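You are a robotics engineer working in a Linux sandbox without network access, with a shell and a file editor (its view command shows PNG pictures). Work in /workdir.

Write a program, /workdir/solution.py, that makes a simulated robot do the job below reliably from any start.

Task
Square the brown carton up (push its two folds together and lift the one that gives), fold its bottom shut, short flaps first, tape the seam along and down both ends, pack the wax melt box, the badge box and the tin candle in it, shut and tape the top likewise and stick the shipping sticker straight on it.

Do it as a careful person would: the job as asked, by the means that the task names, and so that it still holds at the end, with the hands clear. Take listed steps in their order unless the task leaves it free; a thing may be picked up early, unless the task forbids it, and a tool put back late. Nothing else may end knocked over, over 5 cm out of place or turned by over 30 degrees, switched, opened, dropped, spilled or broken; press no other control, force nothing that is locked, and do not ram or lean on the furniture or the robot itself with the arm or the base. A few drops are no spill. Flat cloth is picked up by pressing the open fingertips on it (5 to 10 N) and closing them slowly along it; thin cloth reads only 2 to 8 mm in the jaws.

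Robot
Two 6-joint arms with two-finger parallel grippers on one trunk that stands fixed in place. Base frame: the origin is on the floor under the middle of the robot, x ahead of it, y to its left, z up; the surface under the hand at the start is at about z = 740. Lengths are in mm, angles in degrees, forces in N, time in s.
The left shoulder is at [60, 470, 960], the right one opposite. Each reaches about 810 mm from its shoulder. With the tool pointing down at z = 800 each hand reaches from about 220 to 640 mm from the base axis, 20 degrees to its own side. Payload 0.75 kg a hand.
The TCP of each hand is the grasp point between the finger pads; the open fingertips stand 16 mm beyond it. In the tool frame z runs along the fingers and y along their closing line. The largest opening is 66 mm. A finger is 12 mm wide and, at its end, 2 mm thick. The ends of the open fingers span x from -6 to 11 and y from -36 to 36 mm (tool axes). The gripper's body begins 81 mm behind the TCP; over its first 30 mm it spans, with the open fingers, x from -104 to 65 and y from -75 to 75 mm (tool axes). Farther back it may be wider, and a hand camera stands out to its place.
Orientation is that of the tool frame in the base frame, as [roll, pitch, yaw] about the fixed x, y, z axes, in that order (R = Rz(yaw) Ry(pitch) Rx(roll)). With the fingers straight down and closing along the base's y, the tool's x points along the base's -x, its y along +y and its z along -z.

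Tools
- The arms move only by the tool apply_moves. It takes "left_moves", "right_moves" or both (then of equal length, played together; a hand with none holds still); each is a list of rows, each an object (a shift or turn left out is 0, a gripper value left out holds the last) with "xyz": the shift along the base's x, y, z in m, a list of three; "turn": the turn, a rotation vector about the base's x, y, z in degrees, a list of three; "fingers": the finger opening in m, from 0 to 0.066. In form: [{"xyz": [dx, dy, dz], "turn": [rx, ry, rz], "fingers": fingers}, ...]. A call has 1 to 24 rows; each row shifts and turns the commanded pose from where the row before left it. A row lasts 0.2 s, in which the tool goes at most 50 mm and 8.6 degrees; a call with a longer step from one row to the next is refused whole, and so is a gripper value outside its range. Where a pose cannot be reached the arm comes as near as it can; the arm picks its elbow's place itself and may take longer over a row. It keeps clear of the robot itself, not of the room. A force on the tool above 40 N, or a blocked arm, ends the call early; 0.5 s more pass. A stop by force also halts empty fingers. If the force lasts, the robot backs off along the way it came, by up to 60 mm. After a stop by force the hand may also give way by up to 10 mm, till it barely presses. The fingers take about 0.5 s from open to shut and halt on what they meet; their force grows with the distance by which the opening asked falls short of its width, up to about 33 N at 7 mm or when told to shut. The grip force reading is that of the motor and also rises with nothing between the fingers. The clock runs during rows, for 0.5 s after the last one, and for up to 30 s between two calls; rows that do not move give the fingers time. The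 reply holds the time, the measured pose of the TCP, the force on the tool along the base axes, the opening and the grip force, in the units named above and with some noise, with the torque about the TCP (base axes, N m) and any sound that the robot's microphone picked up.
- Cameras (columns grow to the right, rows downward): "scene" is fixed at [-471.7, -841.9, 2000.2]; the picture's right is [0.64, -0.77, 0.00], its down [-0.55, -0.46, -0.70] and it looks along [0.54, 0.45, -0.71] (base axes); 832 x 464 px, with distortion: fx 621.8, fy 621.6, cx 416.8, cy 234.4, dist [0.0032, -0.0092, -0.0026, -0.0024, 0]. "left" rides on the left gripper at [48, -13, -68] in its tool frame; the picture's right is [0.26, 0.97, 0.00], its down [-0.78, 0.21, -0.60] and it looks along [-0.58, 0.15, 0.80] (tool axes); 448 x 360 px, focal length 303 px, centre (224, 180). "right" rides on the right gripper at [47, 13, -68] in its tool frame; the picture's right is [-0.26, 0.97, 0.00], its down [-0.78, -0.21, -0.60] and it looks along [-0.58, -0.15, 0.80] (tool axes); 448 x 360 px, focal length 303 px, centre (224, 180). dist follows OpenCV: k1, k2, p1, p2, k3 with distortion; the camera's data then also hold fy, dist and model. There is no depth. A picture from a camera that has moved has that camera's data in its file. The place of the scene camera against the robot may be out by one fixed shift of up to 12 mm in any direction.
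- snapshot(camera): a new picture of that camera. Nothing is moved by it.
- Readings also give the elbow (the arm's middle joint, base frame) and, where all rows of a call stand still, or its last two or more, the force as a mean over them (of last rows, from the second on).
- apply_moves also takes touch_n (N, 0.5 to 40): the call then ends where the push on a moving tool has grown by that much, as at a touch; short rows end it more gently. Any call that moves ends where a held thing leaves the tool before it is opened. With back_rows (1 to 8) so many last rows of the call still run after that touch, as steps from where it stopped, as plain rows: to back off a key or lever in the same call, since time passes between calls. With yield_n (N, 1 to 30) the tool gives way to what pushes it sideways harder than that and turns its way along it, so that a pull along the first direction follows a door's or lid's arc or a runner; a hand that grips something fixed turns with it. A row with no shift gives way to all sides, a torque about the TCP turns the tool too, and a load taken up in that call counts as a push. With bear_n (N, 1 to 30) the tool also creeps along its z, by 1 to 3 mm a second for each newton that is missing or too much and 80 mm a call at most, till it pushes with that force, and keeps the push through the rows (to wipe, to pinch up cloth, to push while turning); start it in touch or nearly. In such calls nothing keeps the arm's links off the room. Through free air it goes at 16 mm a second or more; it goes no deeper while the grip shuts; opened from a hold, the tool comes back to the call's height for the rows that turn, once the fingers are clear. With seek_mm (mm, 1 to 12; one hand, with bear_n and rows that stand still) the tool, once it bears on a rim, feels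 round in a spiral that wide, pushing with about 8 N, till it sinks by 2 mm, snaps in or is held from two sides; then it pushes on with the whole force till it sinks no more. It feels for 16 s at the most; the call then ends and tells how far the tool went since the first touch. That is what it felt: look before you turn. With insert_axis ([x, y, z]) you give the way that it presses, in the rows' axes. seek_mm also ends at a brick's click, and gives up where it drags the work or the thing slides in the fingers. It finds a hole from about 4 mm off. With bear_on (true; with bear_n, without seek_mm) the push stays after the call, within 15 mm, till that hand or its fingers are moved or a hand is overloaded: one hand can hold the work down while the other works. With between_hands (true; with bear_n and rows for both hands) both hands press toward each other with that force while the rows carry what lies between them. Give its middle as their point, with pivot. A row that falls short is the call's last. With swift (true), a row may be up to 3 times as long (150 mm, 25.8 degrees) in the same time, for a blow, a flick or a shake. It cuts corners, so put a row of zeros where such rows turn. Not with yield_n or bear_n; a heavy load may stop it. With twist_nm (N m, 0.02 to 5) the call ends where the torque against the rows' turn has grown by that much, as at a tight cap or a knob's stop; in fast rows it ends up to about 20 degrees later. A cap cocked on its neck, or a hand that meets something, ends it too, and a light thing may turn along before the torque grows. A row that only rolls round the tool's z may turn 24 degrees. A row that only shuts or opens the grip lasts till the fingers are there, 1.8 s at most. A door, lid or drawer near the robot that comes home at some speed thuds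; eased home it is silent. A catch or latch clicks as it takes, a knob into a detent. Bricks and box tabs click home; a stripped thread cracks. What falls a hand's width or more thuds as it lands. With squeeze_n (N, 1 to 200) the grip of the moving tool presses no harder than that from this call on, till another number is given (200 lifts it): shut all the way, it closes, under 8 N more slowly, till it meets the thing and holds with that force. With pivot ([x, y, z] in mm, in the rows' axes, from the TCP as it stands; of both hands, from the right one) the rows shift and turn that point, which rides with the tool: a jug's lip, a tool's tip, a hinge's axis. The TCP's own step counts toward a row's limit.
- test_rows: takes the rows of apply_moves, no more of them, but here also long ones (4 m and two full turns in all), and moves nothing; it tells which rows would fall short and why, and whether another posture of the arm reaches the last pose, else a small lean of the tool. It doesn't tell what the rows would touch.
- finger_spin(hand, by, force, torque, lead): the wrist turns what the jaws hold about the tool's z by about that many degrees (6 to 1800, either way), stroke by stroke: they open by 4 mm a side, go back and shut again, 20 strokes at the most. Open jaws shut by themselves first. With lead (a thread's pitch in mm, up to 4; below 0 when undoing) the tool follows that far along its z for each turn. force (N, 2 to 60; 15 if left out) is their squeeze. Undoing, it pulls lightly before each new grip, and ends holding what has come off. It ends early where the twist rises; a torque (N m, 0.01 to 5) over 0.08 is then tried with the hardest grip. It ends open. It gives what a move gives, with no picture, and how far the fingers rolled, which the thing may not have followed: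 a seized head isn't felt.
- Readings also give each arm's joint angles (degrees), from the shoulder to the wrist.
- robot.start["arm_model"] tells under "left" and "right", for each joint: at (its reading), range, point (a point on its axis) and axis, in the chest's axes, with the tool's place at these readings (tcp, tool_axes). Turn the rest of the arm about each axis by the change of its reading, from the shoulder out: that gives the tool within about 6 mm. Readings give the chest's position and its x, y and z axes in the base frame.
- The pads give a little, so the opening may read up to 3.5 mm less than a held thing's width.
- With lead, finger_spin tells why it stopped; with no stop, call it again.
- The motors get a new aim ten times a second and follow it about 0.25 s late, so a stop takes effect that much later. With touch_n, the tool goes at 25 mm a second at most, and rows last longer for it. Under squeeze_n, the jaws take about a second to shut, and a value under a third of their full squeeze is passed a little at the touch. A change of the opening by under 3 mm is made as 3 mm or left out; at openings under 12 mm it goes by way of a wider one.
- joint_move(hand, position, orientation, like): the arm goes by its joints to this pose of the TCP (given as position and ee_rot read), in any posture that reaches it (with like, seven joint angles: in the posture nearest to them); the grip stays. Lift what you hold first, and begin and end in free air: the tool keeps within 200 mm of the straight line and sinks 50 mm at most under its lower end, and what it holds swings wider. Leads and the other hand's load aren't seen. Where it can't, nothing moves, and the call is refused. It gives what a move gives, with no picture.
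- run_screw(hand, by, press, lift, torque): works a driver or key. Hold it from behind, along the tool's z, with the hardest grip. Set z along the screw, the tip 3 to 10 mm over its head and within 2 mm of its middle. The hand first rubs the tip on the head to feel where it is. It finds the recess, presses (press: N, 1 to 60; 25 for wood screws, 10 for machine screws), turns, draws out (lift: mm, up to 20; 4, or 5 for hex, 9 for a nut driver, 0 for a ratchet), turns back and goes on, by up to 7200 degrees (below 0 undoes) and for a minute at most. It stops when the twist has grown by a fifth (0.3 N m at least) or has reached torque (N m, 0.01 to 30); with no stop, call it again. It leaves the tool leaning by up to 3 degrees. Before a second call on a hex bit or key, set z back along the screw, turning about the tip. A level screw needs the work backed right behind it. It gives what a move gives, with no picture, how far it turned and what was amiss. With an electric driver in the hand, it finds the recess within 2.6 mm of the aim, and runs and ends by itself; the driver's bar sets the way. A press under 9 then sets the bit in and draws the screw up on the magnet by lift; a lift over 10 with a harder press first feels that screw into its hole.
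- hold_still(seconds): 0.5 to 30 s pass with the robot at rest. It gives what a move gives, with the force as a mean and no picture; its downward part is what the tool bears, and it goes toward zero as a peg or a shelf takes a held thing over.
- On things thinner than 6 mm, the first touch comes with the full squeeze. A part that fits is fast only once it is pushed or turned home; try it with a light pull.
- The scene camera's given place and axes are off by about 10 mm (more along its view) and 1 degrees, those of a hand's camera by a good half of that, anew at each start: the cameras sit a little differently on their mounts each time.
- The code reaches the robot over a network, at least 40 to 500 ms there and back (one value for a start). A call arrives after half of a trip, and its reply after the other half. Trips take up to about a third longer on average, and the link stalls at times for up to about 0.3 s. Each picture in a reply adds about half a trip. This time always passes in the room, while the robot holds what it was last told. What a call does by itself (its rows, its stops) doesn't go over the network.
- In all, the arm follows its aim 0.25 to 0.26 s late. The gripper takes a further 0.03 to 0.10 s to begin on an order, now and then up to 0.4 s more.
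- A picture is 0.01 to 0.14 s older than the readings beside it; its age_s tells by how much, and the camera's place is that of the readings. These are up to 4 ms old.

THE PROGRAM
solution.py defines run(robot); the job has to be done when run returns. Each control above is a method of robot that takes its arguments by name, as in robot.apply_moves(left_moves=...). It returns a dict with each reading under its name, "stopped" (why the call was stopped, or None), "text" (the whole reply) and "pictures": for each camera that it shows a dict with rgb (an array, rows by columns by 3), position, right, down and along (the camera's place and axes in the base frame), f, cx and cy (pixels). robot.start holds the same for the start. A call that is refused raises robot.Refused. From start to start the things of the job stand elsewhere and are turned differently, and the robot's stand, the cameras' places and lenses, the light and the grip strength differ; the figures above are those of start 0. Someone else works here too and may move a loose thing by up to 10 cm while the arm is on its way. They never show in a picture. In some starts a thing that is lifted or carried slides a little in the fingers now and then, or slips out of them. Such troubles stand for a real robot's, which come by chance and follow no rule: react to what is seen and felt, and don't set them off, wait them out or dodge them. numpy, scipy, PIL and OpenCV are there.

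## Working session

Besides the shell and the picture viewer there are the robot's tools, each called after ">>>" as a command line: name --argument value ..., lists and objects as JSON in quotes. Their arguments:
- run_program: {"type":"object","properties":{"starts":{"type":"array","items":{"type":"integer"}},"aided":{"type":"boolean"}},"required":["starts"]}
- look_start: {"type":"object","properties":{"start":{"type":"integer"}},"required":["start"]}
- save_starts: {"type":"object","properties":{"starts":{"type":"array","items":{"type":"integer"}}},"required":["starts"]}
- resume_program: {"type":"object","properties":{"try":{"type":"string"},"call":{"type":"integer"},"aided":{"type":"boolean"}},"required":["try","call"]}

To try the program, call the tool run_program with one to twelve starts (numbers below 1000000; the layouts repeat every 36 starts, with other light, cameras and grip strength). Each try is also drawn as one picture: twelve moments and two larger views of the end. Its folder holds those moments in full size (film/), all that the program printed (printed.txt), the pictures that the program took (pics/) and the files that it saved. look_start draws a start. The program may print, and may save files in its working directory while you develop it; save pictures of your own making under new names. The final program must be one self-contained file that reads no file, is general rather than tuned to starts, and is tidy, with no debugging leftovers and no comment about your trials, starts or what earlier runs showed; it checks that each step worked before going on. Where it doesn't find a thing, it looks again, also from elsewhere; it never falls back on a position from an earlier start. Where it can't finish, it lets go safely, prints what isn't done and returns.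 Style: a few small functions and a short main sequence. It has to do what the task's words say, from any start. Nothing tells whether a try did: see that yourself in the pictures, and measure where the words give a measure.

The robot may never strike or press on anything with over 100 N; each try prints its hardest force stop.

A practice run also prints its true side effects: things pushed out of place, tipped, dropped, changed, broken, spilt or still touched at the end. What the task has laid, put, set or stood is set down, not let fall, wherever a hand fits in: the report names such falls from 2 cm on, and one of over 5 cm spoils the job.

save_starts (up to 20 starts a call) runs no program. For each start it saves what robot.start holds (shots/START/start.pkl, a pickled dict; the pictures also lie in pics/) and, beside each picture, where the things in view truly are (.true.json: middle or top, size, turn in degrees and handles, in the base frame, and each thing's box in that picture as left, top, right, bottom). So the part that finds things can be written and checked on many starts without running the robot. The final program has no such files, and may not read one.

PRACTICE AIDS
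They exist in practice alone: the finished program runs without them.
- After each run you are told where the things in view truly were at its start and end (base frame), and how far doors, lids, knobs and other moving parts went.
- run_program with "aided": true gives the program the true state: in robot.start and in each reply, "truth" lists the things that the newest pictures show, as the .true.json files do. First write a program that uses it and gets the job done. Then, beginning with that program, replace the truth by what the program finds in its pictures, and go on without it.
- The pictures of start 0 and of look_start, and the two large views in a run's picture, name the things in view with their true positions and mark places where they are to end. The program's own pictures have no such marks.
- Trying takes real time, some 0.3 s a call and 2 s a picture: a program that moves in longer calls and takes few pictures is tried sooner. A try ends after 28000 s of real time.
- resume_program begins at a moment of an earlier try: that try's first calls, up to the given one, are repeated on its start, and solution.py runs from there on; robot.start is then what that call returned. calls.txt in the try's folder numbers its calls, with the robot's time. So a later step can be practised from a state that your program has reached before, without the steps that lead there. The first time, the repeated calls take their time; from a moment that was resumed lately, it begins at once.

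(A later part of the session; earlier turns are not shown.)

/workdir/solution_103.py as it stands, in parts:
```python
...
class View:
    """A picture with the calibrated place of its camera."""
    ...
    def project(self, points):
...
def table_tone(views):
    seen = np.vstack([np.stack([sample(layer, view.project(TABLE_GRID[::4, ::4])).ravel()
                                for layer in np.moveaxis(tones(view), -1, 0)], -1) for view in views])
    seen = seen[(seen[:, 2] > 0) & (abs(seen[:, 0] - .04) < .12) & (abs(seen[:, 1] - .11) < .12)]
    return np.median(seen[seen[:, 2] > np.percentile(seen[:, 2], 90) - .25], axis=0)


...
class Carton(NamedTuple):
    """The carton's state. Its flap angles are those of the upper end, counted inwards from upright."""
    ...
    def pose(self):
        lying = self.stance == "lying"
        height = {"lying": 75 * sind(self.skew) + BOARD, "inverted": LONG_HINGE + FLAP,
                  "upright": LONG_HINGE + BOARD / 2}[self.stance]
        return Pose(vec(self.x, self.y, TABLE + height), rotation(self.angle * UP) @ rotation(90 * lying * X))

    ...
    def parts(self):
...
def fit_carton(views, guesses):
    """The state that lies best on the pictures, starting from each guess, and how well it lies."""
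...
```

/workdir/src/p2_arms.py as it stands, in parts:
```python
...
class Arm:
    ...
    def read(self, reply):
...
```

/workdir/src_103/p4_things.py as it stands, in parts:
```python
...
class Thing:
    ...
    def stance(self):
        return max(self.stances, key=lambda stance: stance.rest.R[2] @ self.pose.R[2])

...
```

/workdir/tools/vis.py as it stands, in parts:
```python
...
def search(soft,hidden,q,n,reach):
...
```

View /workdir/view/a.png

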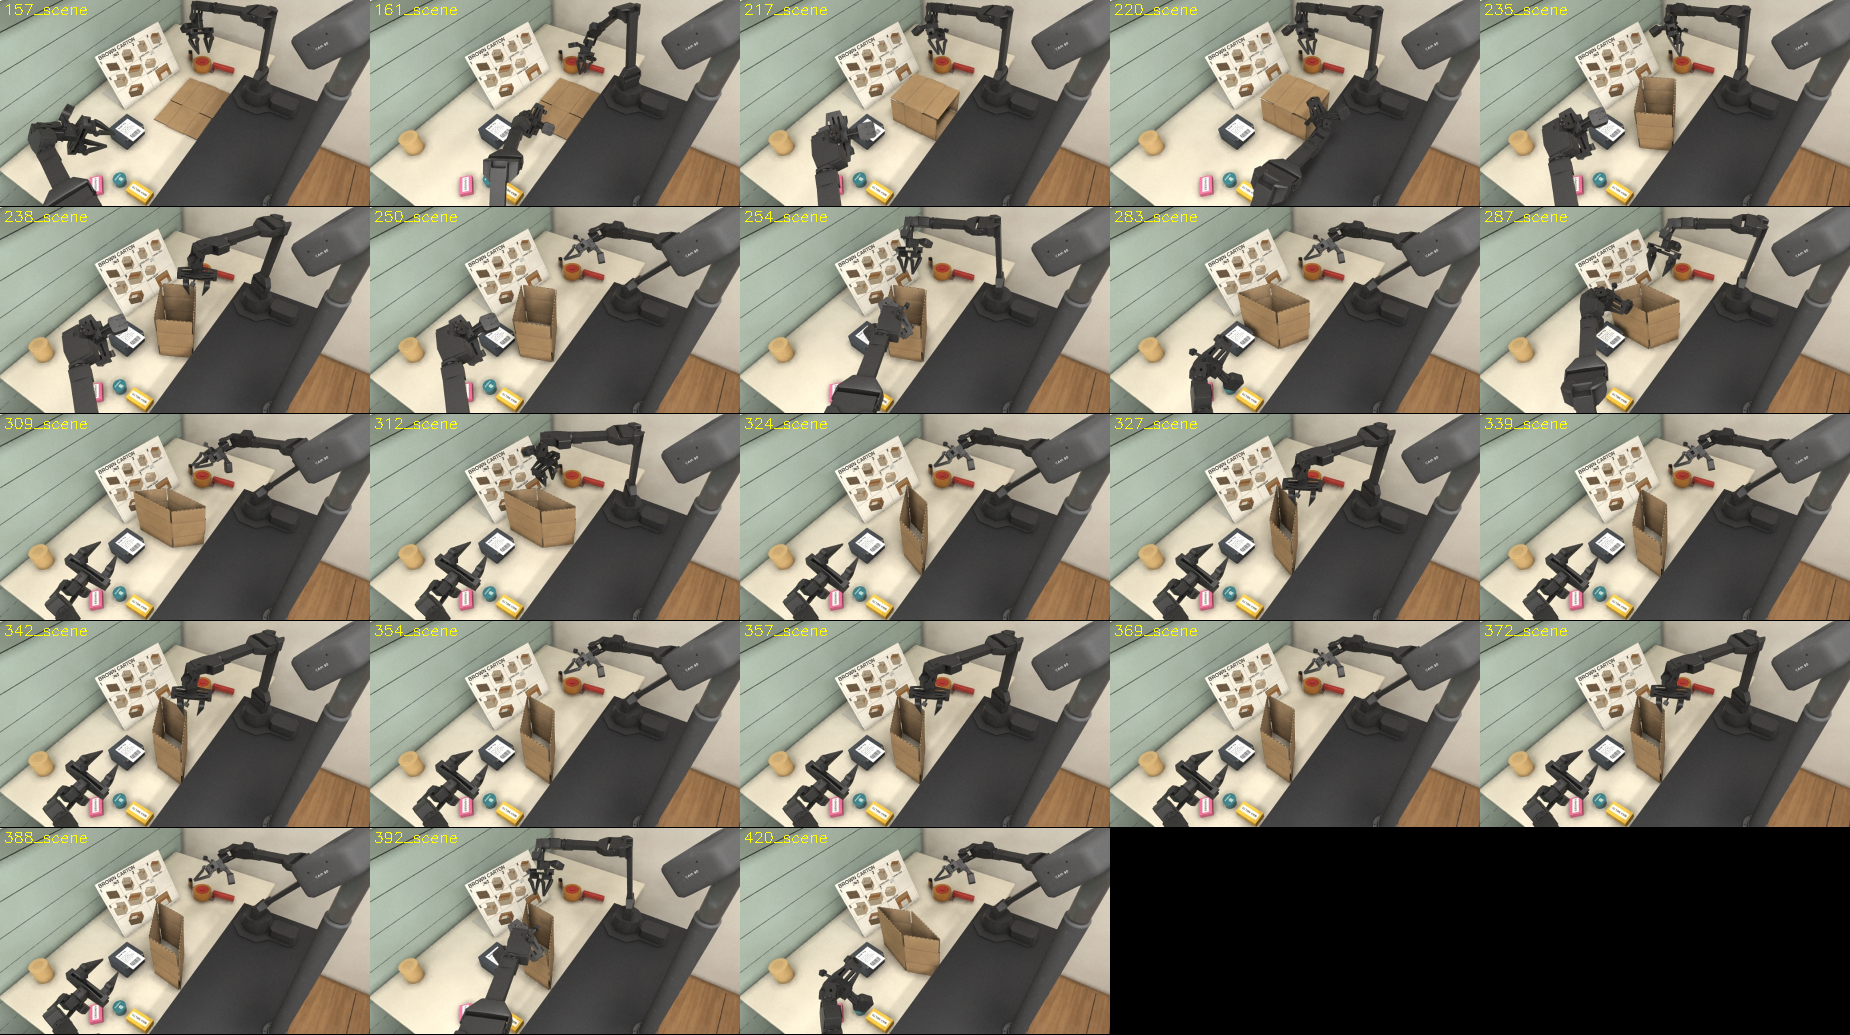

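```bash
cd /workdir && cat tools/dev.py; for d in runs/097_*; do echo $d; grep -iE "inverted" $d/log.txt | head -4 | cut -c1-200; done
```

```text
# ================================================================ DEV
import resource, pickle, base64, time, traceback, sys
np.set_printoptions(precision=1, suppress=True, linewidth=220)
_LOG=None; SHOTS=[]; TRUTH={}; CALLS=[0]; STATES={}
def log(*a):
    global _LOG
    if _LOG is None: _LOG=open('log.txt','w')
    print(*a,file=_LOG,flush=True)
class Cap(BaseException): pass
class Spy:
    def __init__(s,r): s.r=r; s.start=r.start; s.Refused=r.Refused; s.last=r.start; s.note(r.start)
    def note(s,r):
        s.truth={t['name'].replace('brown carton ',''):t for t in r.get('truth') or []}; TRUTH.update(s.truth)
    def __getattr__(s,n):
        if n.startswith('__'): raise AttributeError(n)
        def f(**k):
            if CALLS[0]>1250: raise Cap()
            try: r=getattr(s.r,n)(**k)
            except s.Refused as e: log('      ! REFUSED',n,str(e)[:120]); raise
            CALLS[0]+=1; s.note(r)
            if n!='snapshot': s.last=r
            s.extra=[l for l in r['text'].split('\n') if not l.startswith(('left_','right_','chest','time','stops so')) and 'joints allow' not in l]
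            if n!='snapshot' and s.extra: log('      !',' | '.join(s.extra)[:200])
            return r
        return f
def _caller(n=1):
    f=sys._getframe(2); names=[]
    while f and len(names)<n:
        if f.f_code.co_name not in('go','grip','move','_move','_move3','<lambda>','<listcomp>','<genexpr>','run','look','_view'): names.append(f.f_code.co_name)
        f=f.f_back
    return '<'.join(names)
I=lambda v:' '.join(str(int(round(x))) for x in v)
F1=lambda v:' '.join('%.1f'%x for x in v)
_m=Rig.move
def _move(s,paths,*a,**k):
    try: _m(s,paths,*a,**k)
    finally:
        for arm in paths: log(f'[{CALLS[0]}]',_caller(),arm.name[0],F1(arm.pose.p),'e',F1(-arm.lag),'F',I(arm.force),'P',I(arm.goal.push),('Mz %.2f roller '%(arm.pose.R[:,2]@arm.torque)+I(on_carton(arm.pose.p+arm.pose.R@arm.tool)) if arm.weight else ''),'op',arm.opening,'q',I(arm.q))
Rig.move=_move
_j=Rig.jump
def _jump(s,arm,q,*a,**k):
    _j(s,arm,q,*a,**k); log(f'[{CALLS[0]}] jump',arm.name[0],I(arm.pose.p),'q',I(arm.q))
Rig.jump=_jump
def _view(s,arm=None):
    name=arm.name if arm else 'scene'; pic=s.robot.snapshot(camera=name)['pictures'][name]; v=View(s,arm,pic); v.truth=dict(s.robot.truth); v.n=CALLS[0]
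    cv2.imwrite(f'v{v.n:03d}_{name}.png',pic['rgb'][...,::-1])
    SHOTS.append(dict(n=v.n,cam=name,pic={k:x for k,x in pic.items() if k!='rgb'},q=v.q,truth=v.truth,by=_caller(2),opening=arm.opening if arm else None,poses=[(a.pose.p,a.pose.R) for a in s.arms]))
    pickle.dump(dict(shots=SHOTS,cal=[(a.offsets,a.shift,tuple(a.mount[:2]),tuple(a.given_mount[:2])) for a in s.arms],scene=s.scene_error,
        tones={(a.name if a else 'scene'):t for a,t in s.table_tones.items()},fingers=[None if a.finger_mask is None else np.packbits(a.finger_mask>0) for a in s.arms]),open('shots.pkl','wb'))
    return v
Rig.view=_view
def true_carton(T):
    ths=[T[n]['now'] if n!='back wall' else 180-T[n]['now'] for n in ('left wall','right wall','back wall') if n in T]
    if not ths: return None
    th=ths[0]; e=vec(cosd(th),0,sind(th)); H=[vec(-105,0,0),vec(105,0,0),vec(105,0,0)+150*e,vec(-105,0,0)+150*e]; M=[];W=[]; fl={}
    for k,n in enumerate(['front','right','back','left']):
        d=unit(H[(k+1)%4]-H[k]); c=(H[k]+H[(k+1)%4])/2+1.75*np.cross([0,1,0],d); key='brown carton' if k==0 else n+' wall'
        if key in T: M.append(c); W.append(T[key]['centre'])
        for end,sg in (('top',1),('bottom',-1)):
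            t=T.get(f'{n} {end} flap')
            if t: M.append(c+sg*vec(0,(51,47)[k%2],0)); W.append(t['pivot']); fl[n[0]+end[0]]=round(t['now'])
    if len(M)<3: return None
    M=np.array(M);W=np.array(W); R=Rotation.align_vectors(W-W.mean(0),M-M.mean(0))[0].as_matrix(); c=W.mean(0)-R@M.mean(0)+R@(75*e)
    return f"{F1(c)} az {bearing(R[:,0]):.1f} uz {R[2,0]:.2f} vz {R[2,1]:.2f} th {th:.0f} "+' '.join(f'{k}={v}' for k,v in fl.items())
def union(views):
    T={}
    for v in views: T.update(v.truth)
    return T
_fc=fit_carton
def fit_carton(views,guesses,*a,**k):
    t=time.time(); c,q=_fc(views,guesses,*a,**k)
    log(f'  ## [{CALLS[0]}] {_caller()} {c.stance} {F1(c[:4])} flaps {I(c[4:8])} q {q:.2f} ({time.time()-t:.0f}s) | true',true_carton(union(views))); return c,q
QS=[]; _bf=best_fit
def best_fit(*a,**k):
    r=_bf(*a,**k); QS.append(r[1]); return r
_loc=Thing.locate
def _locate(s,views,*a,**k):
    QS.clear()
    ok=_loc(s,views,*a,**k); t=union(views).get({'tape gun':'red tape gun','sticker':'label feeder'}.get(s.name,s.name))
    log(f'  ## [{CALLS[0]}] {_caller()} {s.name}',F1([*s.pose.p[:2],bearing(s.pose.R[:,0])]) if ok else 'NOT FOUND',F1(10*np.array(QS[-2:])),'| true',t and (t['centre'],t['yaw'],t['tilt'])); return ok
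Thing.locate=_locate
_ti=Trouble.__init__
def _tinit(s,*a): _ti(s,*a); log('  ## TROUBLE',*a)
Trouble.__init__=_tinit
JOB=None
def on_carton(p): c=JOB.carton; d=p-c.at(0,0,0); return vec(d@c.u,d@c.w,d[2])
def true_gun(t,Rg):
    hv=np.array(t['handles'][0])-t['centre']
    def f(x):
        R=rotation(x)@Rg
        return np.r_[R@vec(-89,-17,0)-hv,np.degrees(np.arccos(R[2,2]))-t['tilt'],x*.1]
    R=rotation(least_squares(f,np.zeros(3)).x)@Rg
    return t['centre']+R@ROLLER,R
_sh=see_hold
def see_hold(job):
    n=len(SHOTS); P=job.rig.right.pose; h=hold=slipped(0,SWIVEL); r=(99,99)
    try: r=_sh(job); h=slipped(*r); return r
    finally:
        T={}
        for s in SHOTS[n:]: T.update(s['truth'])
        g0,g1=P.carry(hold.inverse()),P.carry(h.inverse()); t=T.get('red tape gun')
        log('  ## hold: roller nominal',F1(on_carton(g0.p+g0.R@ROLLER)),'fit',F1(on_carton(g1.p+g1.R@ROLLER)),'raw',F1(r),[round(float(f[1]),2) for f in FITS if len(f[0])==5][-1:],'true',t and (F1(on_carton(true_gun(t,g0.R)[0])),F1(rotvec(g0.R.T@true_gun(t,g0.R)[1]))))
FITS=[]; _fit=fit
def fit(*a,**k):
    r=_fit(*a,**k); FITS.append(r); return r
_it=is_taped
def is_taped(job):
    r=_it(job); log('  ## taped',r); return r
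_st=shows_tape
def shows_tape(*a):
    r=_st(*a); log('  ## shows',''.join(str(int(x)) for x in r),''.join(str(int(x)) for x in sum(_st(*a[:-1],t*.03)*1 for t in range(1,10)))); return r
_ip=is_packed
def is_packed(job,good):
    r=_ip(job,good); t=SHOTS[-1]['truth'].get(good.name); log('  ## packed',good.name,r,'q %.2f'%QS[-1],'true',t and (I(on_carton(vec(*t['centre']))),round(t['yaw']-job.carton.angle),t['tilt'])); return r
_so=sticker_on
def sticker_on(job):
    r=_so(job); t=union(job.views).get('shipping sticker'); log('  ## sticker',r,'q %.2f'%QS[-1],'true',t and (I(on_carton(vec(*t['centre']))),round(t['yaw']-job.carton.angle),t['tilt'])); return r
def enc(o,job):
    if isinstance(o,(Pose,Carton)): return ('@',type(o).__name__,[enc(x,job) for x in o])
    if isinstance(o,Thing): return ('@','thing',o.name)
    if isinstance(o,Arm): return ('@','arm',o.name)
    if isinstance(o,View): return None
    if isinstance(o,list): return [enc(x,job) for x in o]
    if isinstance(o,dict): return ('@','dict',[(enc(k,job),enc(v,job)) for k,v in o.items()])
    if isinstance(o,np.ndarray) and o.size>10000: return ('@','mask',np.packbits(o>0))
    return o
def dec(o,job):
    if isinstance(o,list): return [dec(x,job) for x in o]
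    if isinstance(o,tuple) and o and isinstance(o[0],str) and o[0]=='@':
        k,v=o[1:]
        if k=='thing': return [t for t in things(job) if t.name==v][0]
        if k=='arm': return getattr(job.rig,v)
        if k=='dict': return {dec(a,job):dec(b,job) for a,b in v}
        if k=='mask': return np.float32(np.unpackbits(v).reshape(360,448))
        return globals()[k](*[dec(x,job) for x in v])
    return o
things=lambda job:(*job.goods,job.gun,job.feeder)
def objs(job): return [job,job.rig,*job.rig.arms,*things(job)]
SKIP={'rig','robot','goods','gun','feeder','left','right','arms','views','home','parts','solids','colours','size','period','own_colours','faces','stances','sure'}
def save(job,name):
    import zlib
    STATES[name]=(CALLS[0],base64.b64encode(zlib.compress(pickle.dumps([{k:enc(v,job) for k,v in o.__dict__.items() if k not in SKIP} for o in objs(job)]))).decode())
    pickle.dump(STATES,open('states.pkl','wb'))
def restore(job):
    import zlib
    CALLS[0]=STATE[0]
    for o,d in zip(objs(job),pickle.loads(zlib.decompress(base64.b64decode(STATE[1])))): o.__dict__.update({k:dec(v,job) for k,v in d.items()})
def begin(robot):
    spy=Spy(robot)
    if STATE: spy.start=dict(spy.start,pictures={h:dict(position=[0,0,0],along=[0,0,1],right=[1,0,0]) for h in('left','right')})
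    global JOB
    job=JOB=Job(spy)
    if STATE: restore(job)
    if LATER:
        CALLS[0]=LATER; job.rig.take(robot.start); job.expect()
        for a in job.rig.arms: a.settle()
    return job
NAMES='find_everything clear_the_bench erect stand shut_bottom tape_bottom flip flare fill shut_top tape_top sticker gun_back'.split()
_rep=Job.repeat
def _repeat(s,step,*a,**k):
    def f(*b):
        try: return step(*b)
        except Trouble: raise
        except Exception: log('  ## EXCEPTION',traceback.format_exc()[-900:]); raise
    return _rep(s,f,*a,**k)
Job.repeat=_repeat
def run(robot):
    job=begin(robot); t0=time.time()
    for name,step in list(zip(NAMES,STEPS.values()))[NAMES.index(FIRST) if FIRST else 0:NAMES.index(LAST)+1 if LAST else None]:
        save(job,name); log(f'==== {name} call {CALLS[0]} MB {resource.getrusage(0).ru_maxrss//1024} cpu {time.process_time():.0f} real {time.time()-t0:.0f} sim {job.rig.robot.last["time"]}')
        try: step(job)
        except Cap: log('==== CAPPED'); print('CAPPED',name); return
        except Exception: log('==== FAILED',traceback.format_exc()[-700:]); print('FAILED',name)
        else: continue
        if name not in('fill','tape_top','sticker') and not(name=='tape_bottom' and not job.guesses and seam_is_taped(job,job.carton).mean()>.7): return
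    save(job,'end'); log(f'==== end call {CALLS[0]} real {time.time()-t0:.0f} sim {job.rig.robot.last["time"]}')
runs/097_start360
  ## [172] see_carton inverted 341.2 -118.6 -61.8 88.1 flaps -2 1 1 6 q 0.99 (1s) | true 340.6 -123.5 866.2 az -61.8 uz 0.00 vz -1.00 th 90 fb=0 rt=0 rb=0 bb=-1 lt=0 lb=0
  ## [203] see_carton inverted 341.1 -117.7 -61.7 87.9 flaps -1 88 0 88 q 0.92 (1s) | true 342.0 -123.8 866.2 az -61.5 uz 0.00 vz -1.00 th 90 fb=0 rt=0 rb=88 bb=-1 lt=0 lb=88
  ## [218] see_carton inverted 379.7 -111.2 -1.5 86.2 flaps -4 88 2 88 q 0.92 (1s) | true 380.0 -115.6 866.3 az -2.8 uz -0.00 vz -1.00 th 87 ft=0 fb=0 rb=88 bt=1 bb=-1 lt=0 lb=87
  ## [244] see_carton inverted 382.9 -112.6 -2.0 86.3 flaps 51 88 55 88 q 0.86 (1s) | true 382.5 -116.3 866.3 az -2.5 uz -0.00 vz -1.00 th 87 ft=0 fb=52 rb=90 bt=1 bb=53 lt=0 lb=90
runs/097_start363
  ## [202] see_carton inverted 339.7 -118.9 -64.4 90.5 flaps 1 0 -1 -13 q 0.95 (1s) | true 339.8 -121.8 866.2 az -63.9 uz 0.00 vz -1.00 th 91 fb=0 rt=0 rb=0 bb=-2 lt=0 lb=0
  ## [233] see_carton inverted 340.1 -117.4 -64.3 91.0 flaps 1 88 -1 88 q 0.93 (1s) | true 340.8 -120.2 866.2 az -63.9 uz -0.00 vz -1.00 th 91 fb=0 rt=0 rb=88 bb=-2 lt=0 lb=88
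  ## [248] see_carton inverted 378.4 -113.7 -1.8 87.4 flaps 3 88 -3 88 q 0.93 (1s) | true 378.5 -114.5 866.2 az -1.8 uz -0.00 vz -1.00 th 88 ft=0 fb=2 rb=88 bt=1 bb=-2 lb=87
  ## [274] see_carton inverted 382.8 -113.0 -2.4 87.5 flaps 52 88 53 88 q 0.90 (1s) | true 382.5 -114.5 866.3 az -1.7 uz -0.00 vz -1.00 th 87 ft=0 fb=53 rb=90 bt=1 bb=53 lt=0 lb=90
runs/097_start368
  ## [248] see_carton inverted 304.3 -164.7 -62.8 89.6 flaps 0 1 0 -2 q 0.91 (1s) | true 301.0 -162.5 866.3 az -62.4 uz 0.00 vz -1.00 th 90 ft=1 fb=0 rt=0 rb=0 bt=0 bb=-2 lt=0 lb=0
  ## [263] see_carton inverted 346.4 -126.4 -62.6 86.8 flaps 0 1 0 -1 q 0.90 (1s) | true 344.6 -124.3 866.3 az -62.3 uz 0.00 vz -1.00 th 87 ft=1 fb=0 rt=0 rb=0 bb=-2 lt=0 lb=0
  ## [294] see_carton inverted 346.3 -126.6 -62.4 87.6 flaps 0 88 -2 88 q 0.80 (1s) | true 345.5 -124.5 866.3 az -62.4 uz -0.00 vz -1.00 th 88 ft=1 fb=-2 rt=0 rb=88 bb=-2 lt=0 lb=87
  ## [309] see_carton inverted 365.8 -171.3 -1.6 87.6 flaps 1 88 -3 88 q 0.93 (1s) | true 364.0 -169.2 866.3 az -1.8 uz -0.00 vz -1.00 th 87 ft=0 fb=0 rt=0 rb=88 bb=-2 lt=0 lb=87
runs/097_start373
  ## [229] see_carton inverted 331.8 -126.6 -61.5 90.3 flaps -4 1 1 10 q 0.91 (1s) | true 330.8 -122.7 866.3 az -61.4 uz 0.00 vz -1.00 th 90 ft=1 fb=1 rt=0 rb=0 bt=0 bb=-1 lt=0 lb=0
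  ## [244] see_carton inverted 345.5 -121.4 -60.9 89.3 flaps -4 0 2 5 q 0.99 (1s) | true 345.2 -117.0 866.3 az -60.8 uz 0.00 vz -1.00 th 89 ft=-1 fb=-1 rt=0 rb=0 bt=0 bb=-1 lt=0 lb=0
  ## [275] see_carton inverted 345.0 -122.2 -61.0 88.7 flaps -4 88 2 88 q 0.89 (1s) | true 344.0 -119.0 866.3 az -60.7 uz 0.00 vz -1.00 th 88 ft=1 fb=-1 rt=0 rb=89 bt=0 bb=-1 lt=0 lb=87
  ## [290] see_carton inverted 363.9 -158.6 1.0 86.1 flaps -8 88 4 88 q 0.95 (1s) | true 363.0 -154.5 866.3 az -0.7 uz 0.00 vz -1.00 th 87 ft=0 fb=-1 rt=0 rb=89 bt=0 bb=-1 lt=0 lb=87
runs/097_start376
  ## [172] see_carton inverted 338.8 -122.4 -62.8 90.9 flaps 2 1 -1 3 q 0.98 (1s) | true 337.5 -123.0 866.2 az -62.9 uz 0.00 vz -1.00 th 90 ft=1 fb=0 rt=0 rb=0 bb=-2 lb=0
  ## [203] see_carton inverted 339.5 -121.2 -62.4 91.5 flaps 2 88 -2 88 q 0.96 (1s) | true 339.0 -123.0 866.2 az -62.6 uz 0.00 vz -1.00 th 90 ft=0 fb=0 rt=0 rb=89 bb=-2 lb=87
  ## [218] see_carton inverted 372.9 -114.2 -0.6 86.5 flaps 3 88 -3 88 q 0.96 (1s) | true 372.0 -114.3 866.3 az -1.5 uz -0.00 vz -1.00 th 88 ft=0 fb=1 rb=89 bt=1 bb=-2 lt=0 lb=87
  ## [244] see_carton inverted 373.3 -113.4 -1.4 87.3 flaps 53 88 53 88 q 0.95 (1s) | true 373.0 -115.6 866.3 az -1.3 uz -0.00 vz -1.00 th 87 ft=1 fb=53 rb=90 bt=0 bb=53 lt=0 lb=90
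runs/097_start377
  ## [205] see_carton inverted 338.8 -117.3 -62.5 88.8 flaps -3 -2 1 3 q 0.90 (1s) | true 339.0 -116.4 866.2 az -62.8 uz -0.00 vz -1.00 th 90 fb=1 rt=0 rb=0 bb=-2 lt=0 lb=0
  ## [236] see_carton inverted 339.7 -117.9 -61.8 88.0 flaps -2 88 1 88 q 0.92 (1s) | true 339.4 -115.7 866.2 az -62.3 uz -0.00 vz -1.00 th 90 fb=1 rt=0 rb=88 bb=-2 lt=0 lb=88
  ## [251] see_carton inverted 369.1 -111.8 -1.8 88.3 flaps -3 88 0 88 q 0.95 (1s) | true 370.0 -109.5 866.2 az -2.2 uz 0.00 vz -1.00 th 87 ft=0 fb=-2 rb=88 bt=1 bb=-1 lb=87
  ## [277] see_carton inverted 372.8 -117.4 -1.8 88.1 flaps 53 88 54 88 q 0.93 (1s) | true 373.5 -113.5 866.3 az -2.4 uz -0.00 vz -1.00 th 87 ft=2 fb=52 rb=90 bt=0 bb=53 lt=0 lb=90
runs/097_start388
  ## [157] see_carton inverted 340.9 -115.6 -62.2 88.2 flaps 0 0 -1 8 q 0.99 (1s) | true 340.0 -116.5 866.3 az -62.2 uz -0.00 vz -1.00 th 90 ft=1 fb=0 rt=0 rb=0 bb=-2 lt=0 lb=0
  ## [188] see_carton inverted 340.1 -115.8 -62.0 87.8 flaps 2 88 -1 88 q 0.91 (1s) | true 340.6 -117.0 866.3 az -61.6 uz 0.00 vz -1.00 th 90 ft=1 fb=0 rt=0 rb=88 bb=-2 lt=0 lb=88
  ## [203] see_carton inverted 373.6 -109.1 -1.9 88.4 flaps 1 88 -2 88 q 0.91 (1s) | true 373.0 -111.5 866.3 az -0.6 uz -0.00 vz -1.00 th 87 ft=1 fb=1 rb=88 bt=1 bb=-2 lt=0 lb=88
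  ## [229] see_carton inverted 378.6 -108.8 -1.7 88.5 flaps 51 88 55 88 q 0.86 (1s) | true 377.5 -111.3 866.3 az -1.0 uz -0.00 vz -1.00 th 87 ft=1 fb=51 rb=89 bt=1 bb=52 lt=0 lb=89
runs/097_start389
  ## [174] see_carton inverted 341.8 -118.6 -62.5 88.2 flaps 2 3 1 3 q 0.96 (1s) | true 339.5 -116.5 866.3 az -62.3 uz -0.00 vz -1.00 th 88 ft=1 fb=0 rt=0 rb=0 bb=-2 lt=0 lb=0
  ## [205] see_carton inverted 342.7 -119.3 -61.7 88.1 flaps -2 88 1 88 q 0.94 (1s) | true 340.8 -116.0 866.3 az -61.6 uz -0.00 vz -1.00 th 88 ft=1 fb=0 rt=0 rb=89 bb=-2 lt=0 lb=87
  ## [220] see_carton inverted 368.9 -110.6 -0.6 87.4 flaps 2 88 0 88 q 0.97 (1s) | true 367.5 -107.4 866.3 az -1.2 uz -0.00 vz -1.00 th 88 ft=0 fb=-1 rb=88 bt=1 bb=-2 lt=0 lb=87
  ## [246] see_carton inverted 370.1 -112.9 -1.0 86.7 flaps 52 88 54 88 q 0.94 (1s) | true 368.2 -108.5 866.3 az -1.3 uz -0.00 vz -1.00 th 87 ft=1 fb=50 rb=89 bt=0 bb=53 lt=0 lb=89
runs/097_start390
  ## [220] see_carton inverted 340.2 -120.5 -63.0 91.4 flaps 1 0 -2 -3 q 0.95 (1s) | true 342.0 -122.5 866.3 az -62.1 uz -0.00 vz -1.00 th 90 ft=1 fb=0 rt=0 rb=0 bb=-2 lt=0 lb=0
  ## [251] see_carton inverted 341.2 -119.8 -62.9 91.3 flaps 0 88 -1 88 q 0.92 (1s) | true 342.2 -122.0 866.3 az -62.0 uz -0.00 vz -1.00 th 90 ft=1 fb=0 rt=0 rb=89 bb=-2 lt=0 lb=88
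  ## [266] see_carton inverted 374.7 -113.6 -1.2 87.0 flaps 1 88 -1 88 q 0.92 (1s) | true 376.0 -114.4 866.3 az -0.6 uz -0.00 vz -1.00 th 87 ft=1 fb=0 rb=88 bt=1 bb=-1 lt=0 lb=88
  ## [292] see_carton inverted 377.7 -113.2 -1.5 87.2 flaps 53 88 53 88 q 0.94 (1s) | true 379.0 -113.4 866.3 az -0.6 uz -0.00 vz -1.00 th 87 ft=0 fb=53 rb=90 bt=2 bb=53 lt=0 lb=90
runs/097_start391
  ## [278] see_carton inverted 336.3 -120.7 -63.4 88.2 flaps -1 0 -1 0 q 0.93 (1s) | true 334.0 -120.0 866.2 az -63.8 uz 0.00 vz -1.00 th 89 ft=1 fb=0 rt=0 rb=0 bb=-2 lb=0
  ## [309] see_carton inverted 337.8 -121.0 -63.4 87.8 flaps -1 88 -1 88 q 1.01 (1s) | true 335.5 -120.1 866.2 az -63.6 uz 0.00 vz -1.00 th 89 ft=1 fb=0 rt=0 rb=88 bb=-2 lb=88
  ## [324] see_carton inverted 373.6 -112.4 -1.4 88.2 flaps 1 88 -3 88 q 0.96 (1s) | true 372.5 -110.1 866.3 az -1.6 uz -0.00 vz -1.00 th 87 ft=1 fb=-1 rb=88 bt=1 bb=-1 lt=0 lb=88
  ## [350] see_carton inverted 376.2 -112.4 -1.4 88.4 flaps 53 88 53 88 q 0.93 (1s) | true 375.0 -110.9 866.3 az -2.0 uz -0.00 vz -1.00 th 87 ft=1 fb=52 rb=89 bt=0 bb=53 lt=0 lb=89
runs/097_start392
  ## [250] see_carton inverted 350.1 -126.6 -63.5 89.4 flaps 2 1 1 5 q 0.90 (1s) | true 348.1 -126.2 866.3 az -63.8 uz 0.00 vz -1.00 th 90 ft=1 fb=0 rt=0 rb=0 bt=1 bb=-2 lt=0 lb=0
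  ## [281] see_carton inverted 350.2 -122.8 -62.7 89.6 flaps -2 88 -1 88 q 0.92 (1s) | true 348.1 -122.3 866.3 az -62.5 uz 0.00 vz -1.00 th 90 ft=1 fb=0 rt=0 rb=89 bb=-1 lt=0 lb=87
  ## [296] see_carton inverted 374.8 -114.4 -0.1 86.4 flaps -3 88 -5 88 q 0.95 (1s) | true 374.5 -110.5 866.3 az -1.4 uz -0.00 vz -1.00 th 87 ft=0 fb=-2 rt=0 rb=89 bt=1 bb=-1 lt=0 lb=87
  ## [322] see_carton inverted 376.1 -113.0 -1.2 87.5 flaps 52 88 51 88 q 0.92 (1s) | true 375.5 -109.5 866.4 az -1.4 uz 0.00 vz -1.00 th 88 ft=0 fb=53 rt=0 rb=89 bt=2 bb=52 lt=0 lb=88
runs/097_start395
  ## [211] see_carton inverted 340.6 -122.1 -61.5 89.3 flaps -2 -1 -2 1 q 0.92 (1s) | true 341.2 -123.5 866.2 az -61.4 uz -0.00 vz -1.00 th 90 fb=1 rt=0 rb=0 bb=-2 lt=0 lb=0
  ## [242] see_carton inverted 340.9 -120.4 -62.3 88.2 flaps 5 88 -4 88 q 0.82 (1s) | true 342.5 -124.2 866.2 az -61.3 uz -0.00 vz -1.00 th 90 fb=1 rt=0 rb=89 bb=-2 lt=0 lb=87
  ## [257] see_carton inverted 379.7 -111.6 -0.8 88.1 flaps 1 88 -2 88 q 0.93 (1s) | true 380.5 -113.3 866.3 az -0.0 uz -0.00 vz -1.00 th 87 ft=2 fb=1 rb=89 bt=1 bb=-2 lt=0 lb=87
  ## [283] see_carton inverted 385.0 -112.5 -0.3 88.0 flaps 53 88 53 88 q 0.92 (1s) | true 385.7 -113.0 866.3 az 0.0 uz -0.00 vz -1.00 th 87 ft=1 fb=53 rb=90 bt=1 bb=53 lt=0 lb=90
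```

```bash
cd /workdir && cat > /tmp/fit1016.py <<'E'
import sys,json,glob,types,cv2,numpy as np
sys.path.insert(0,'/workdir')
import solution_103 as S
from solution_103 import *
np.set_printoptions(precision=1,suppress=True)
def load(run,n):
    f=glob.glob(f'/workdir/runs/{run}/pics/{n:03d}_*.png')[0]
    p=json.load(open(f[:-4]+'.json')); p['rgb']=cv2.imread(f)[...,::-1].copy(); return p
run='103_start1016'
rig=types.SimpleNamespace(scene_error=np.zeros(6),table_tones={},table_front=200)
v0=View(rig,None,load(run,1)); rig.table_tones[None]=table_tone([v0])
ims=[]
for n,g in ((217,Carton(375,-280,-90,88)),(235,Carton(315,-150,-62,88,stance='inverted')),(250,Carton(335,-125,-62,88,stance='inverted')),(283,Carton(360,-140,-10,88,stance='inverted')),(309,Carton(360,-140,-1,88,stance='inverted')),(324,Carton(335,-125,-62,60,stance='inverted'))):
    v=View(rig,None,load(run,n))
    c,q=fit_carton([v],[g,g._replace(skew=70),g._replace(skew=105)])
    print(n,np.array(c[:8]),round(q,2))
    im=cv2.resize(v.rgb[...,::-1],None,fx=2.5,fy=2.5,interpolation=cv2.INTER_CUBIC)
    for part in c.parts():
        h=cv2.convexHull(((v.project(part)+.5)*2.5).astype('f4')); cv2.polylines(im,[np.int32(h)],True,(0,255,0),1)
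    m=np.int32(v.project(c.pose.p)*2.5); ims.append(im[m[1]-240:m[1]+240,m[0]-260:m[0]+260])
cv2.imwrite('/workdir/view/a.png',np.vstack([np.hstack(ims[:3]),np.hstack(ims[3:])]))
E
python3 /tmp/fit1016.py
```

```text
217 [ 338.9 -266.9  -89.3   89.7    0.     0.     0.     0. ] 0.9
235 [ 322.2 -169.9  -61.3   87.6    7.8    4.7   -1.     0. ] 0.89
250 [ 349.6 -133.9  -62.    83.2    8.5    5.    -1.7   -3.9] 0.9
283 [ 383.8 -162.2   -1.9   60.2    6.3    8.    -0.8    6.8] 0.89
309 [ 375.9 -193.5   -3.2   53.4    7.9   -2.7  -46.4    6.6] 0.61
324 [ 322.8 -153.   -62.4   41.4    3.8    2.8  -37.3   -5.8] 0.7
```

```bash
cd /workdir && cat tools/vis.py | head -40; cat tools/ed.py; grep -hE "see_carton lying" runs/09[4-7]_*/log.txt | awk '$8>70' | awk '{print $8, $(NF>20?0:0)}' | grep -oE "^[0-9.]+|th [0-9]+" | paste - - | tr '\n' ';' | cut -c1-900; echo; grep -hE "see_carton inverted" runs/09*_*/log.txt | grep -E "rb=-?[0-9] " | grep -oE "th [0-9]+" | sort | uniq -c
```

```text
import numpy as np,cv2,itertools
from scipy.spatial.transform import Rotation as Rot
from scipy.ndimage import map_coordinates
from scipy.optimize import least_squares
def project(pic,P):
    d=np.asarray(P,float)-pic['position']
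    z=np.maximum(d@pic['along'],1.); x=d@pic['right']/z; y=d@pic['down']/z
    if 'dist' in pic:
        k1,k2,p1,p2,k3=pic['dist']; r=np.minimum(x*x+y*y,1.5); k=1+k1*r+k2*r*r+k3*r**3
        x,y=x*k+2*p1*x*y+p2*(r+2*x*x),y*k+p1*(r+2*y*y)+2*p2*x*y
    return np.stack([pic['cx']+pic['f']*x-.5,pic['cy']+pic.get('fy',pic['f'])*y-.5],-1)
def axes(pic):
    U,_,V=np.linalg.svd(np.c_[pic['right'],pic['down'],pic['along']]); return U@V
def posed(pic,p,R): return dict(pic,position=p,right=R[:,0],down=R[:,1],along=R[:,2])
CORN=np.array(list(itertools.product((0,1),repeat=3)),float)
def slab(o,a,b,c): return np.asarray(o,float)+CORN@np.array([a,b,c],float)
T=3.5
def carton_parts(th=2,flaps=None):
    """carton frame: u,v,n ; origin on table under the middle of the front wall."""
    flaps=flaps or {}
    s,c=np.sin(np.radians(th)),np.cos(np.radians(th))
    H=np.array([[-105,0,T],[105,0,T],[105+150*c,0,T+150*s],[-105+150*c,0,T+150*s]]); V=np.array([0,1.,0]); out=[]
    for k,name in enumerate(['front','right','back','left']):
        a,b=H[k],H[(k+1)%4]; d=(b-a)/np.linalg.norm(b-a); n=np.cross(V,d); h,fl=((50.5,75),(47,76))[k%2]
        out.append(slab(a-h*V,b-a,2*h*V,T*n))
        for e,sg in (('top',1),('bottom',-1)):
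            f=np.radians(flaps.get(name+' '+e,0)); w=sg*V*np.cos(f)-n*np.sin(f); m=n*np.cos(f)+sg*V*np.sin(f)
            out.append(slab(a+3*d+sg*h*V+n*T/2-m*T/2,b-a-6*d,fl*w,T*m))
    return np.array(out)
def chroma(rgb,white):
    L=np.log(rgb.astype('f4')+4)-np.log(np.asarray(white,'f4')+4)
    return L[...,0]-L[...,1],L[...,1]-L[...,2],L[...,1]
def outline(parts,pic,gap=7):
    uv=[project(pic,p) for p in parts]; hulls=[cv2.convexHull(q.astype('f4'),returnPoints=False)[:,0] for q in uv]
    h,w=pic['rgb'].shape[:2]; cover=np.zeros((h,w),np.uint8); S=[]
    for q,H in zip(uv,hulls): cv2.fillConvexPoly(cover,np.int32(np.clip(q[H],-3e3,3e3)*16),1,shift=4)
    for k,(q,H) in enumerate(zip(uv,hulls)):
        for a,b in zip(H,np.roll(H,-1)):
            e=q[b]-q[a]; l=np.linalg.norm(e)
            if l<gap: continue
def sub(f,a,b):
    import glob
    f=glob.glob(f'/workdir/src/{f}_*.py')[0] if '/' not in f else f
    s=open(f).read(); assert s.count(a)==1,(f,a[:60],s.count(a)); open(f,'w').write(s.replace(a,b))
def redo(f,name,new):
    """replace a top-level def/class (or indented method if name starts with spaces)"""
    import glob,re
    f=glob.glob(f'/workdir/src/{f}_*.py')[0] if '/' not in f else f
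    L=open(f).read().split('\n'); ind=len(name)-len(name.lstrip()); pre=' '*ind
    i=[k for k,l in enumerate(L) if l.startswith((pre+'def '+name.strip()+'(',pre+'class '+name.strip()))]; assert len(i)==1,(f,name,i); i=i[0]; j=i+1
    while j<len(L) and (not L[j].strip() or len(L[j])-len(L[j].lstrip())>ind): j+=1
    while not L[j-1].strip(): j-=1
    open(f,'w').write('\n'.join(L[:i]+(new.strip('\n').split('\n') if new else [])+L[j+(0 if new else 2-ind//4):]))
85.8	th 88;89.6	th 90;89.4	th 90;89.6	th 89;86.4	th 89;88.6	th 90;89.7	th 89;87.2	th 88;89.7	th 89;88.4	th 88;91.3	th 93;88.6	th 92;90.2	th 93;88.0	th 90;91.5	th 93;91.4	th 91;87.8	th 90;88.3	th 93;92.7	th 91;88.3	th 90;89.4	th 90;91.4	th 91;90.5	th 93;92.9	th 93;89.6	th 90;90.1	th 91;92.1	th 91;90.0	th 92;90.3	th 93;87.5	th 90;91.9	th 92;90.1	th 90;91.1	th 93;90.0	th 91;

      1 th 86
      5 th 87
      8 th 88
      7 th 89
     23 th 90
     17 th 91
```

```bash
cd /workdir && cat tools/off.py | head -40
```

```text
# offline: rebuild the views of a run
import sys,glob,pickle,time,os
exec(''.join(open(f).read() for f in sorted(glob.glob('/workdir/src/p*.py'))))
np.set_printoptions(precision=1,suppress=True,linewidth=200)
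class FakeRig(Rig):
    def __init__(s): 
        s.left=Arm('left',1,ZERO); s.right=Arm('right',-1,ZERO); s.arms=(s.left,s.right); s.table_front,s.table_left=170,420
def load(run):
    d=sorted(glob.glob(f'/workdir/runs/{run}*'))[0]; D=pickle.load(open(d+'/shots.pkl','rb')); rig=FakeRig(); rig.scene_error=D['scene']
    for a,(o,t,m,g) in zip(rig.arms,D['cal']): a.offsets,a.shift,a.mount,a.given_mount=o,t,Pose(*m),Pose(*g)
    V=[]; T={}
    for s in D['shots']:
        arm={'left':rig.left,'right':rig.right}.get(s['cam'])
        if arm: arm.q=s['q']; arm.opening=s['opening']
        v=View(rig,arm,dict(s['pic'],rgb=cv2.imread(f"{d}/v{s['n']:03d}_{s['cam']}.png")[...,::-1].copy())); v.truth=s['truth']; v.n=s['n']; v.by=s['by']; v.poses=s['poses']; V.append(v)
        for k,t in v.truth.items(): T.setdefault(k,t)
    cams={None:'scene',rig.left:'left',rig.right:'right'}
    rig.table_tones={a:(D["tones"][n] if D.get("tones") else ZERO) for a,n in cams.items()}
    return rig,V,T
def draw(v,parts,col=(0,255,0),im=None):
    im=v.rgb[...,::-1].copy() if im is None else im
    m,_=outline(v,parts)
    for p in mark_pixels(v,parts,m): cv2.circle(im,tuple(np.int32(np.round(p))),0,col,-1)
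    return im
def sheet(ims,cols,W=448,out='/workdir/view/a.png'):
    o=[]
    for i in ims:
        h=int(W*.8); k=min(W/i.shape[1],h/i.shape[0]); i=cv2.resize(i,None,fx=k,fy=k,interpolation=cv2.INTER_AREA if k<1 else cv2.INTER_CUBIC); c=np.zeros((h,W,3),np.uint8); c[:min(h,i.shape[0]),:min(W,i.shape[1])]=i[:h,:W]; o.append(c)
    while len(o)%cols: o.append(o[0]*0)
    cv2.imwrite(out,np.vstack([np.hstack(o[i:i+cols]) for i in range(0,len(o),cols)]))
PAL=dict(table=(200,200,200),white=(255,255,255),wall=(120,160,120),card=(60,110,170),tape=(0,120,255),red=(0,0,220),yellow=(0,230,230),pink=(200,100,255),teal=(170,170,0),dark=(0,0,0))
def seg(v): return np.uint8(sum(layer(v,k)[...,None]*np.array(c) for k,c in PAL.items()))
```

```bash
cd /workdir && nproc && cat > /tmp/updown.py <<'E'
exec(open('/workdir/tools/off.py').read())
import re
for run in sys.argv[1:]:
    rig,V,T=load(run); d=glob.glob(f'/workdir/runs/{run}*')[0]
    for a,f in zip(rig.arms,pickle.load(open(d+'/shots.pkl','rb'))['fingers']): a.finger_mask=np.float32(np.unpackbits(f).reshape(360,448))
    L=[(int(m[1]),Carton(*map(float,m[3].split()),*map(float,m[4].split()),m[2]),m[5]) for m in (re.search(r'\[(\d+)\] see_carton (inverted|upright) (.*) flaps (.*) q .*true (.*)',l) for l in open(d+'/log.txt')) if m]
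    for (n0,c0,t0),(n1,c1,t1) in zip(L,L[1:]):
        if c0.near<60 and c1.near>80 and c0.stance==c1.stance:
            out=[]
            for n in (n0,n1):
                vs=[v for v in V if v.n<=n][-3:]
                down,qd=fit_carton(vs,[c0._replace(near=88,far=88)]); up,qu=fit_carton(vs,[c0])
                out.append(f'down {qd:.2f} up {qu:.2f} ({up.far:.0f},{up.near:.0f})')
            print(run,c0.stance[:3],'BEFORE',out[0],'| AFTER',out[1],flush=True)
E
for s in "360 363 368" "373 376 377" "388 389 390" "391 392 395"; do python3 /tmp/updown.py $(for k in $s; do echo 097_start$k; done) & done | sort; wait
```

```text
2
097_start360 inv BEFORE down 0.81 up 0.99 (1,6) | AFTER down 0.89 up 0.79 (2,10)
097_start360 upr BEFORE down 0.56 up 0.76 (-2,4) | AFTER down 0.74 up 0.55 (-20,5)
097_start363 inv BEFORE down 0.78 up 0.91 (0,-22) | AFTER down 0.91 up 0.77 (0,3)
097_start368 inv BEFORE down 0.68 up 0.88 (1,-1) | AFTER down 0.79 up 0.63 (2,4)
097_start368 upr BEFORE down 0.55 up 0.74 (0,10) | AFTER down 0.71 up 0.62 (24,-25)
097_start373 inv BEFORE down 0.83 up 0.96 (-0,5) | AFTER down 0.87 up 0.79 (1,34)
097_start373 upr BEFORE down 0.60 up 0.80 (-4,1) | AFTER down 0.85 up 0.63 (-20,-29)
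097_start376 inv BEFORE down 0.75 up 0.95 (1,3) | AFTER down 0.93 up 0.79 (0,3)
097_start376 upr BEFORE down 0.73 up 1.00 (1,1) | AFTER down 0.96 up 0.73 (2,1)
097_start377 inv BEFORE down 0.73 up 0.89 (-2,3) | AFTER down 0.90 up 0.73 (12,17)
097_start377 upr BEFORE down 0.50 up 0.71 (-1,4) | AFTER down 0.65 up 0.54 (-8,49)
097_start388 inv BEFORE down 0.76 up 0.91 (0,7) | AFTER down 0.83 up 0.81 (17,3)
097_start388 upr BEFORE down 0.58 up 0.76 (0,7) | AFTER down 0.66 up 0.51 (-21,7)
097_start389 inv BEFORE down 0.62 up 0.76 (3,3) | AFTER down 0.74 up 0.66 (14,27)
097_start389 upr BEFORE down 0.58 up 0.74 (2,2) | AFTER down 0.59 up 0.54 (-18,-54)
097_start390 inv BEFORE down 0.73 up 0.92 (-1,-4) | AFTER down 0.89 up 0.82 (31,1)
097_start390 upr BEFORE down 0.70 up 0.92 (0,1) | AFTER down 0.90 up 0.66 (2,7)
097_start391 inv BEFORE down 0.76 up 0.90 (0,-0) | AFTER down 0.99 up 0.91 (22,16)
097_start391 upr BEFORE down 0.63 up 0.87 (2,-1) | AFTER down 0.86 up 0.69 (26,16)
097_start392 inv BEFORE down 0.74 up 0.84 (1,5) | AFTER down 0.84 up 0.73 (3,24)
097_start392 upr BEFORE down 0.60 up 0.79 (-1,-1) | AFTER down 0.78 up 0.55 (-9,-48)
097_start395 inv BEFORE down 0.72 up 0.89 (-2,1) | AFTER down 0.77 up 0.77 (37,30)
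097_start395 upr BEFORE down 0.52 up 0.75 (-1,1) | AFTER down 0.65 up 0.50 (-4,27)
```

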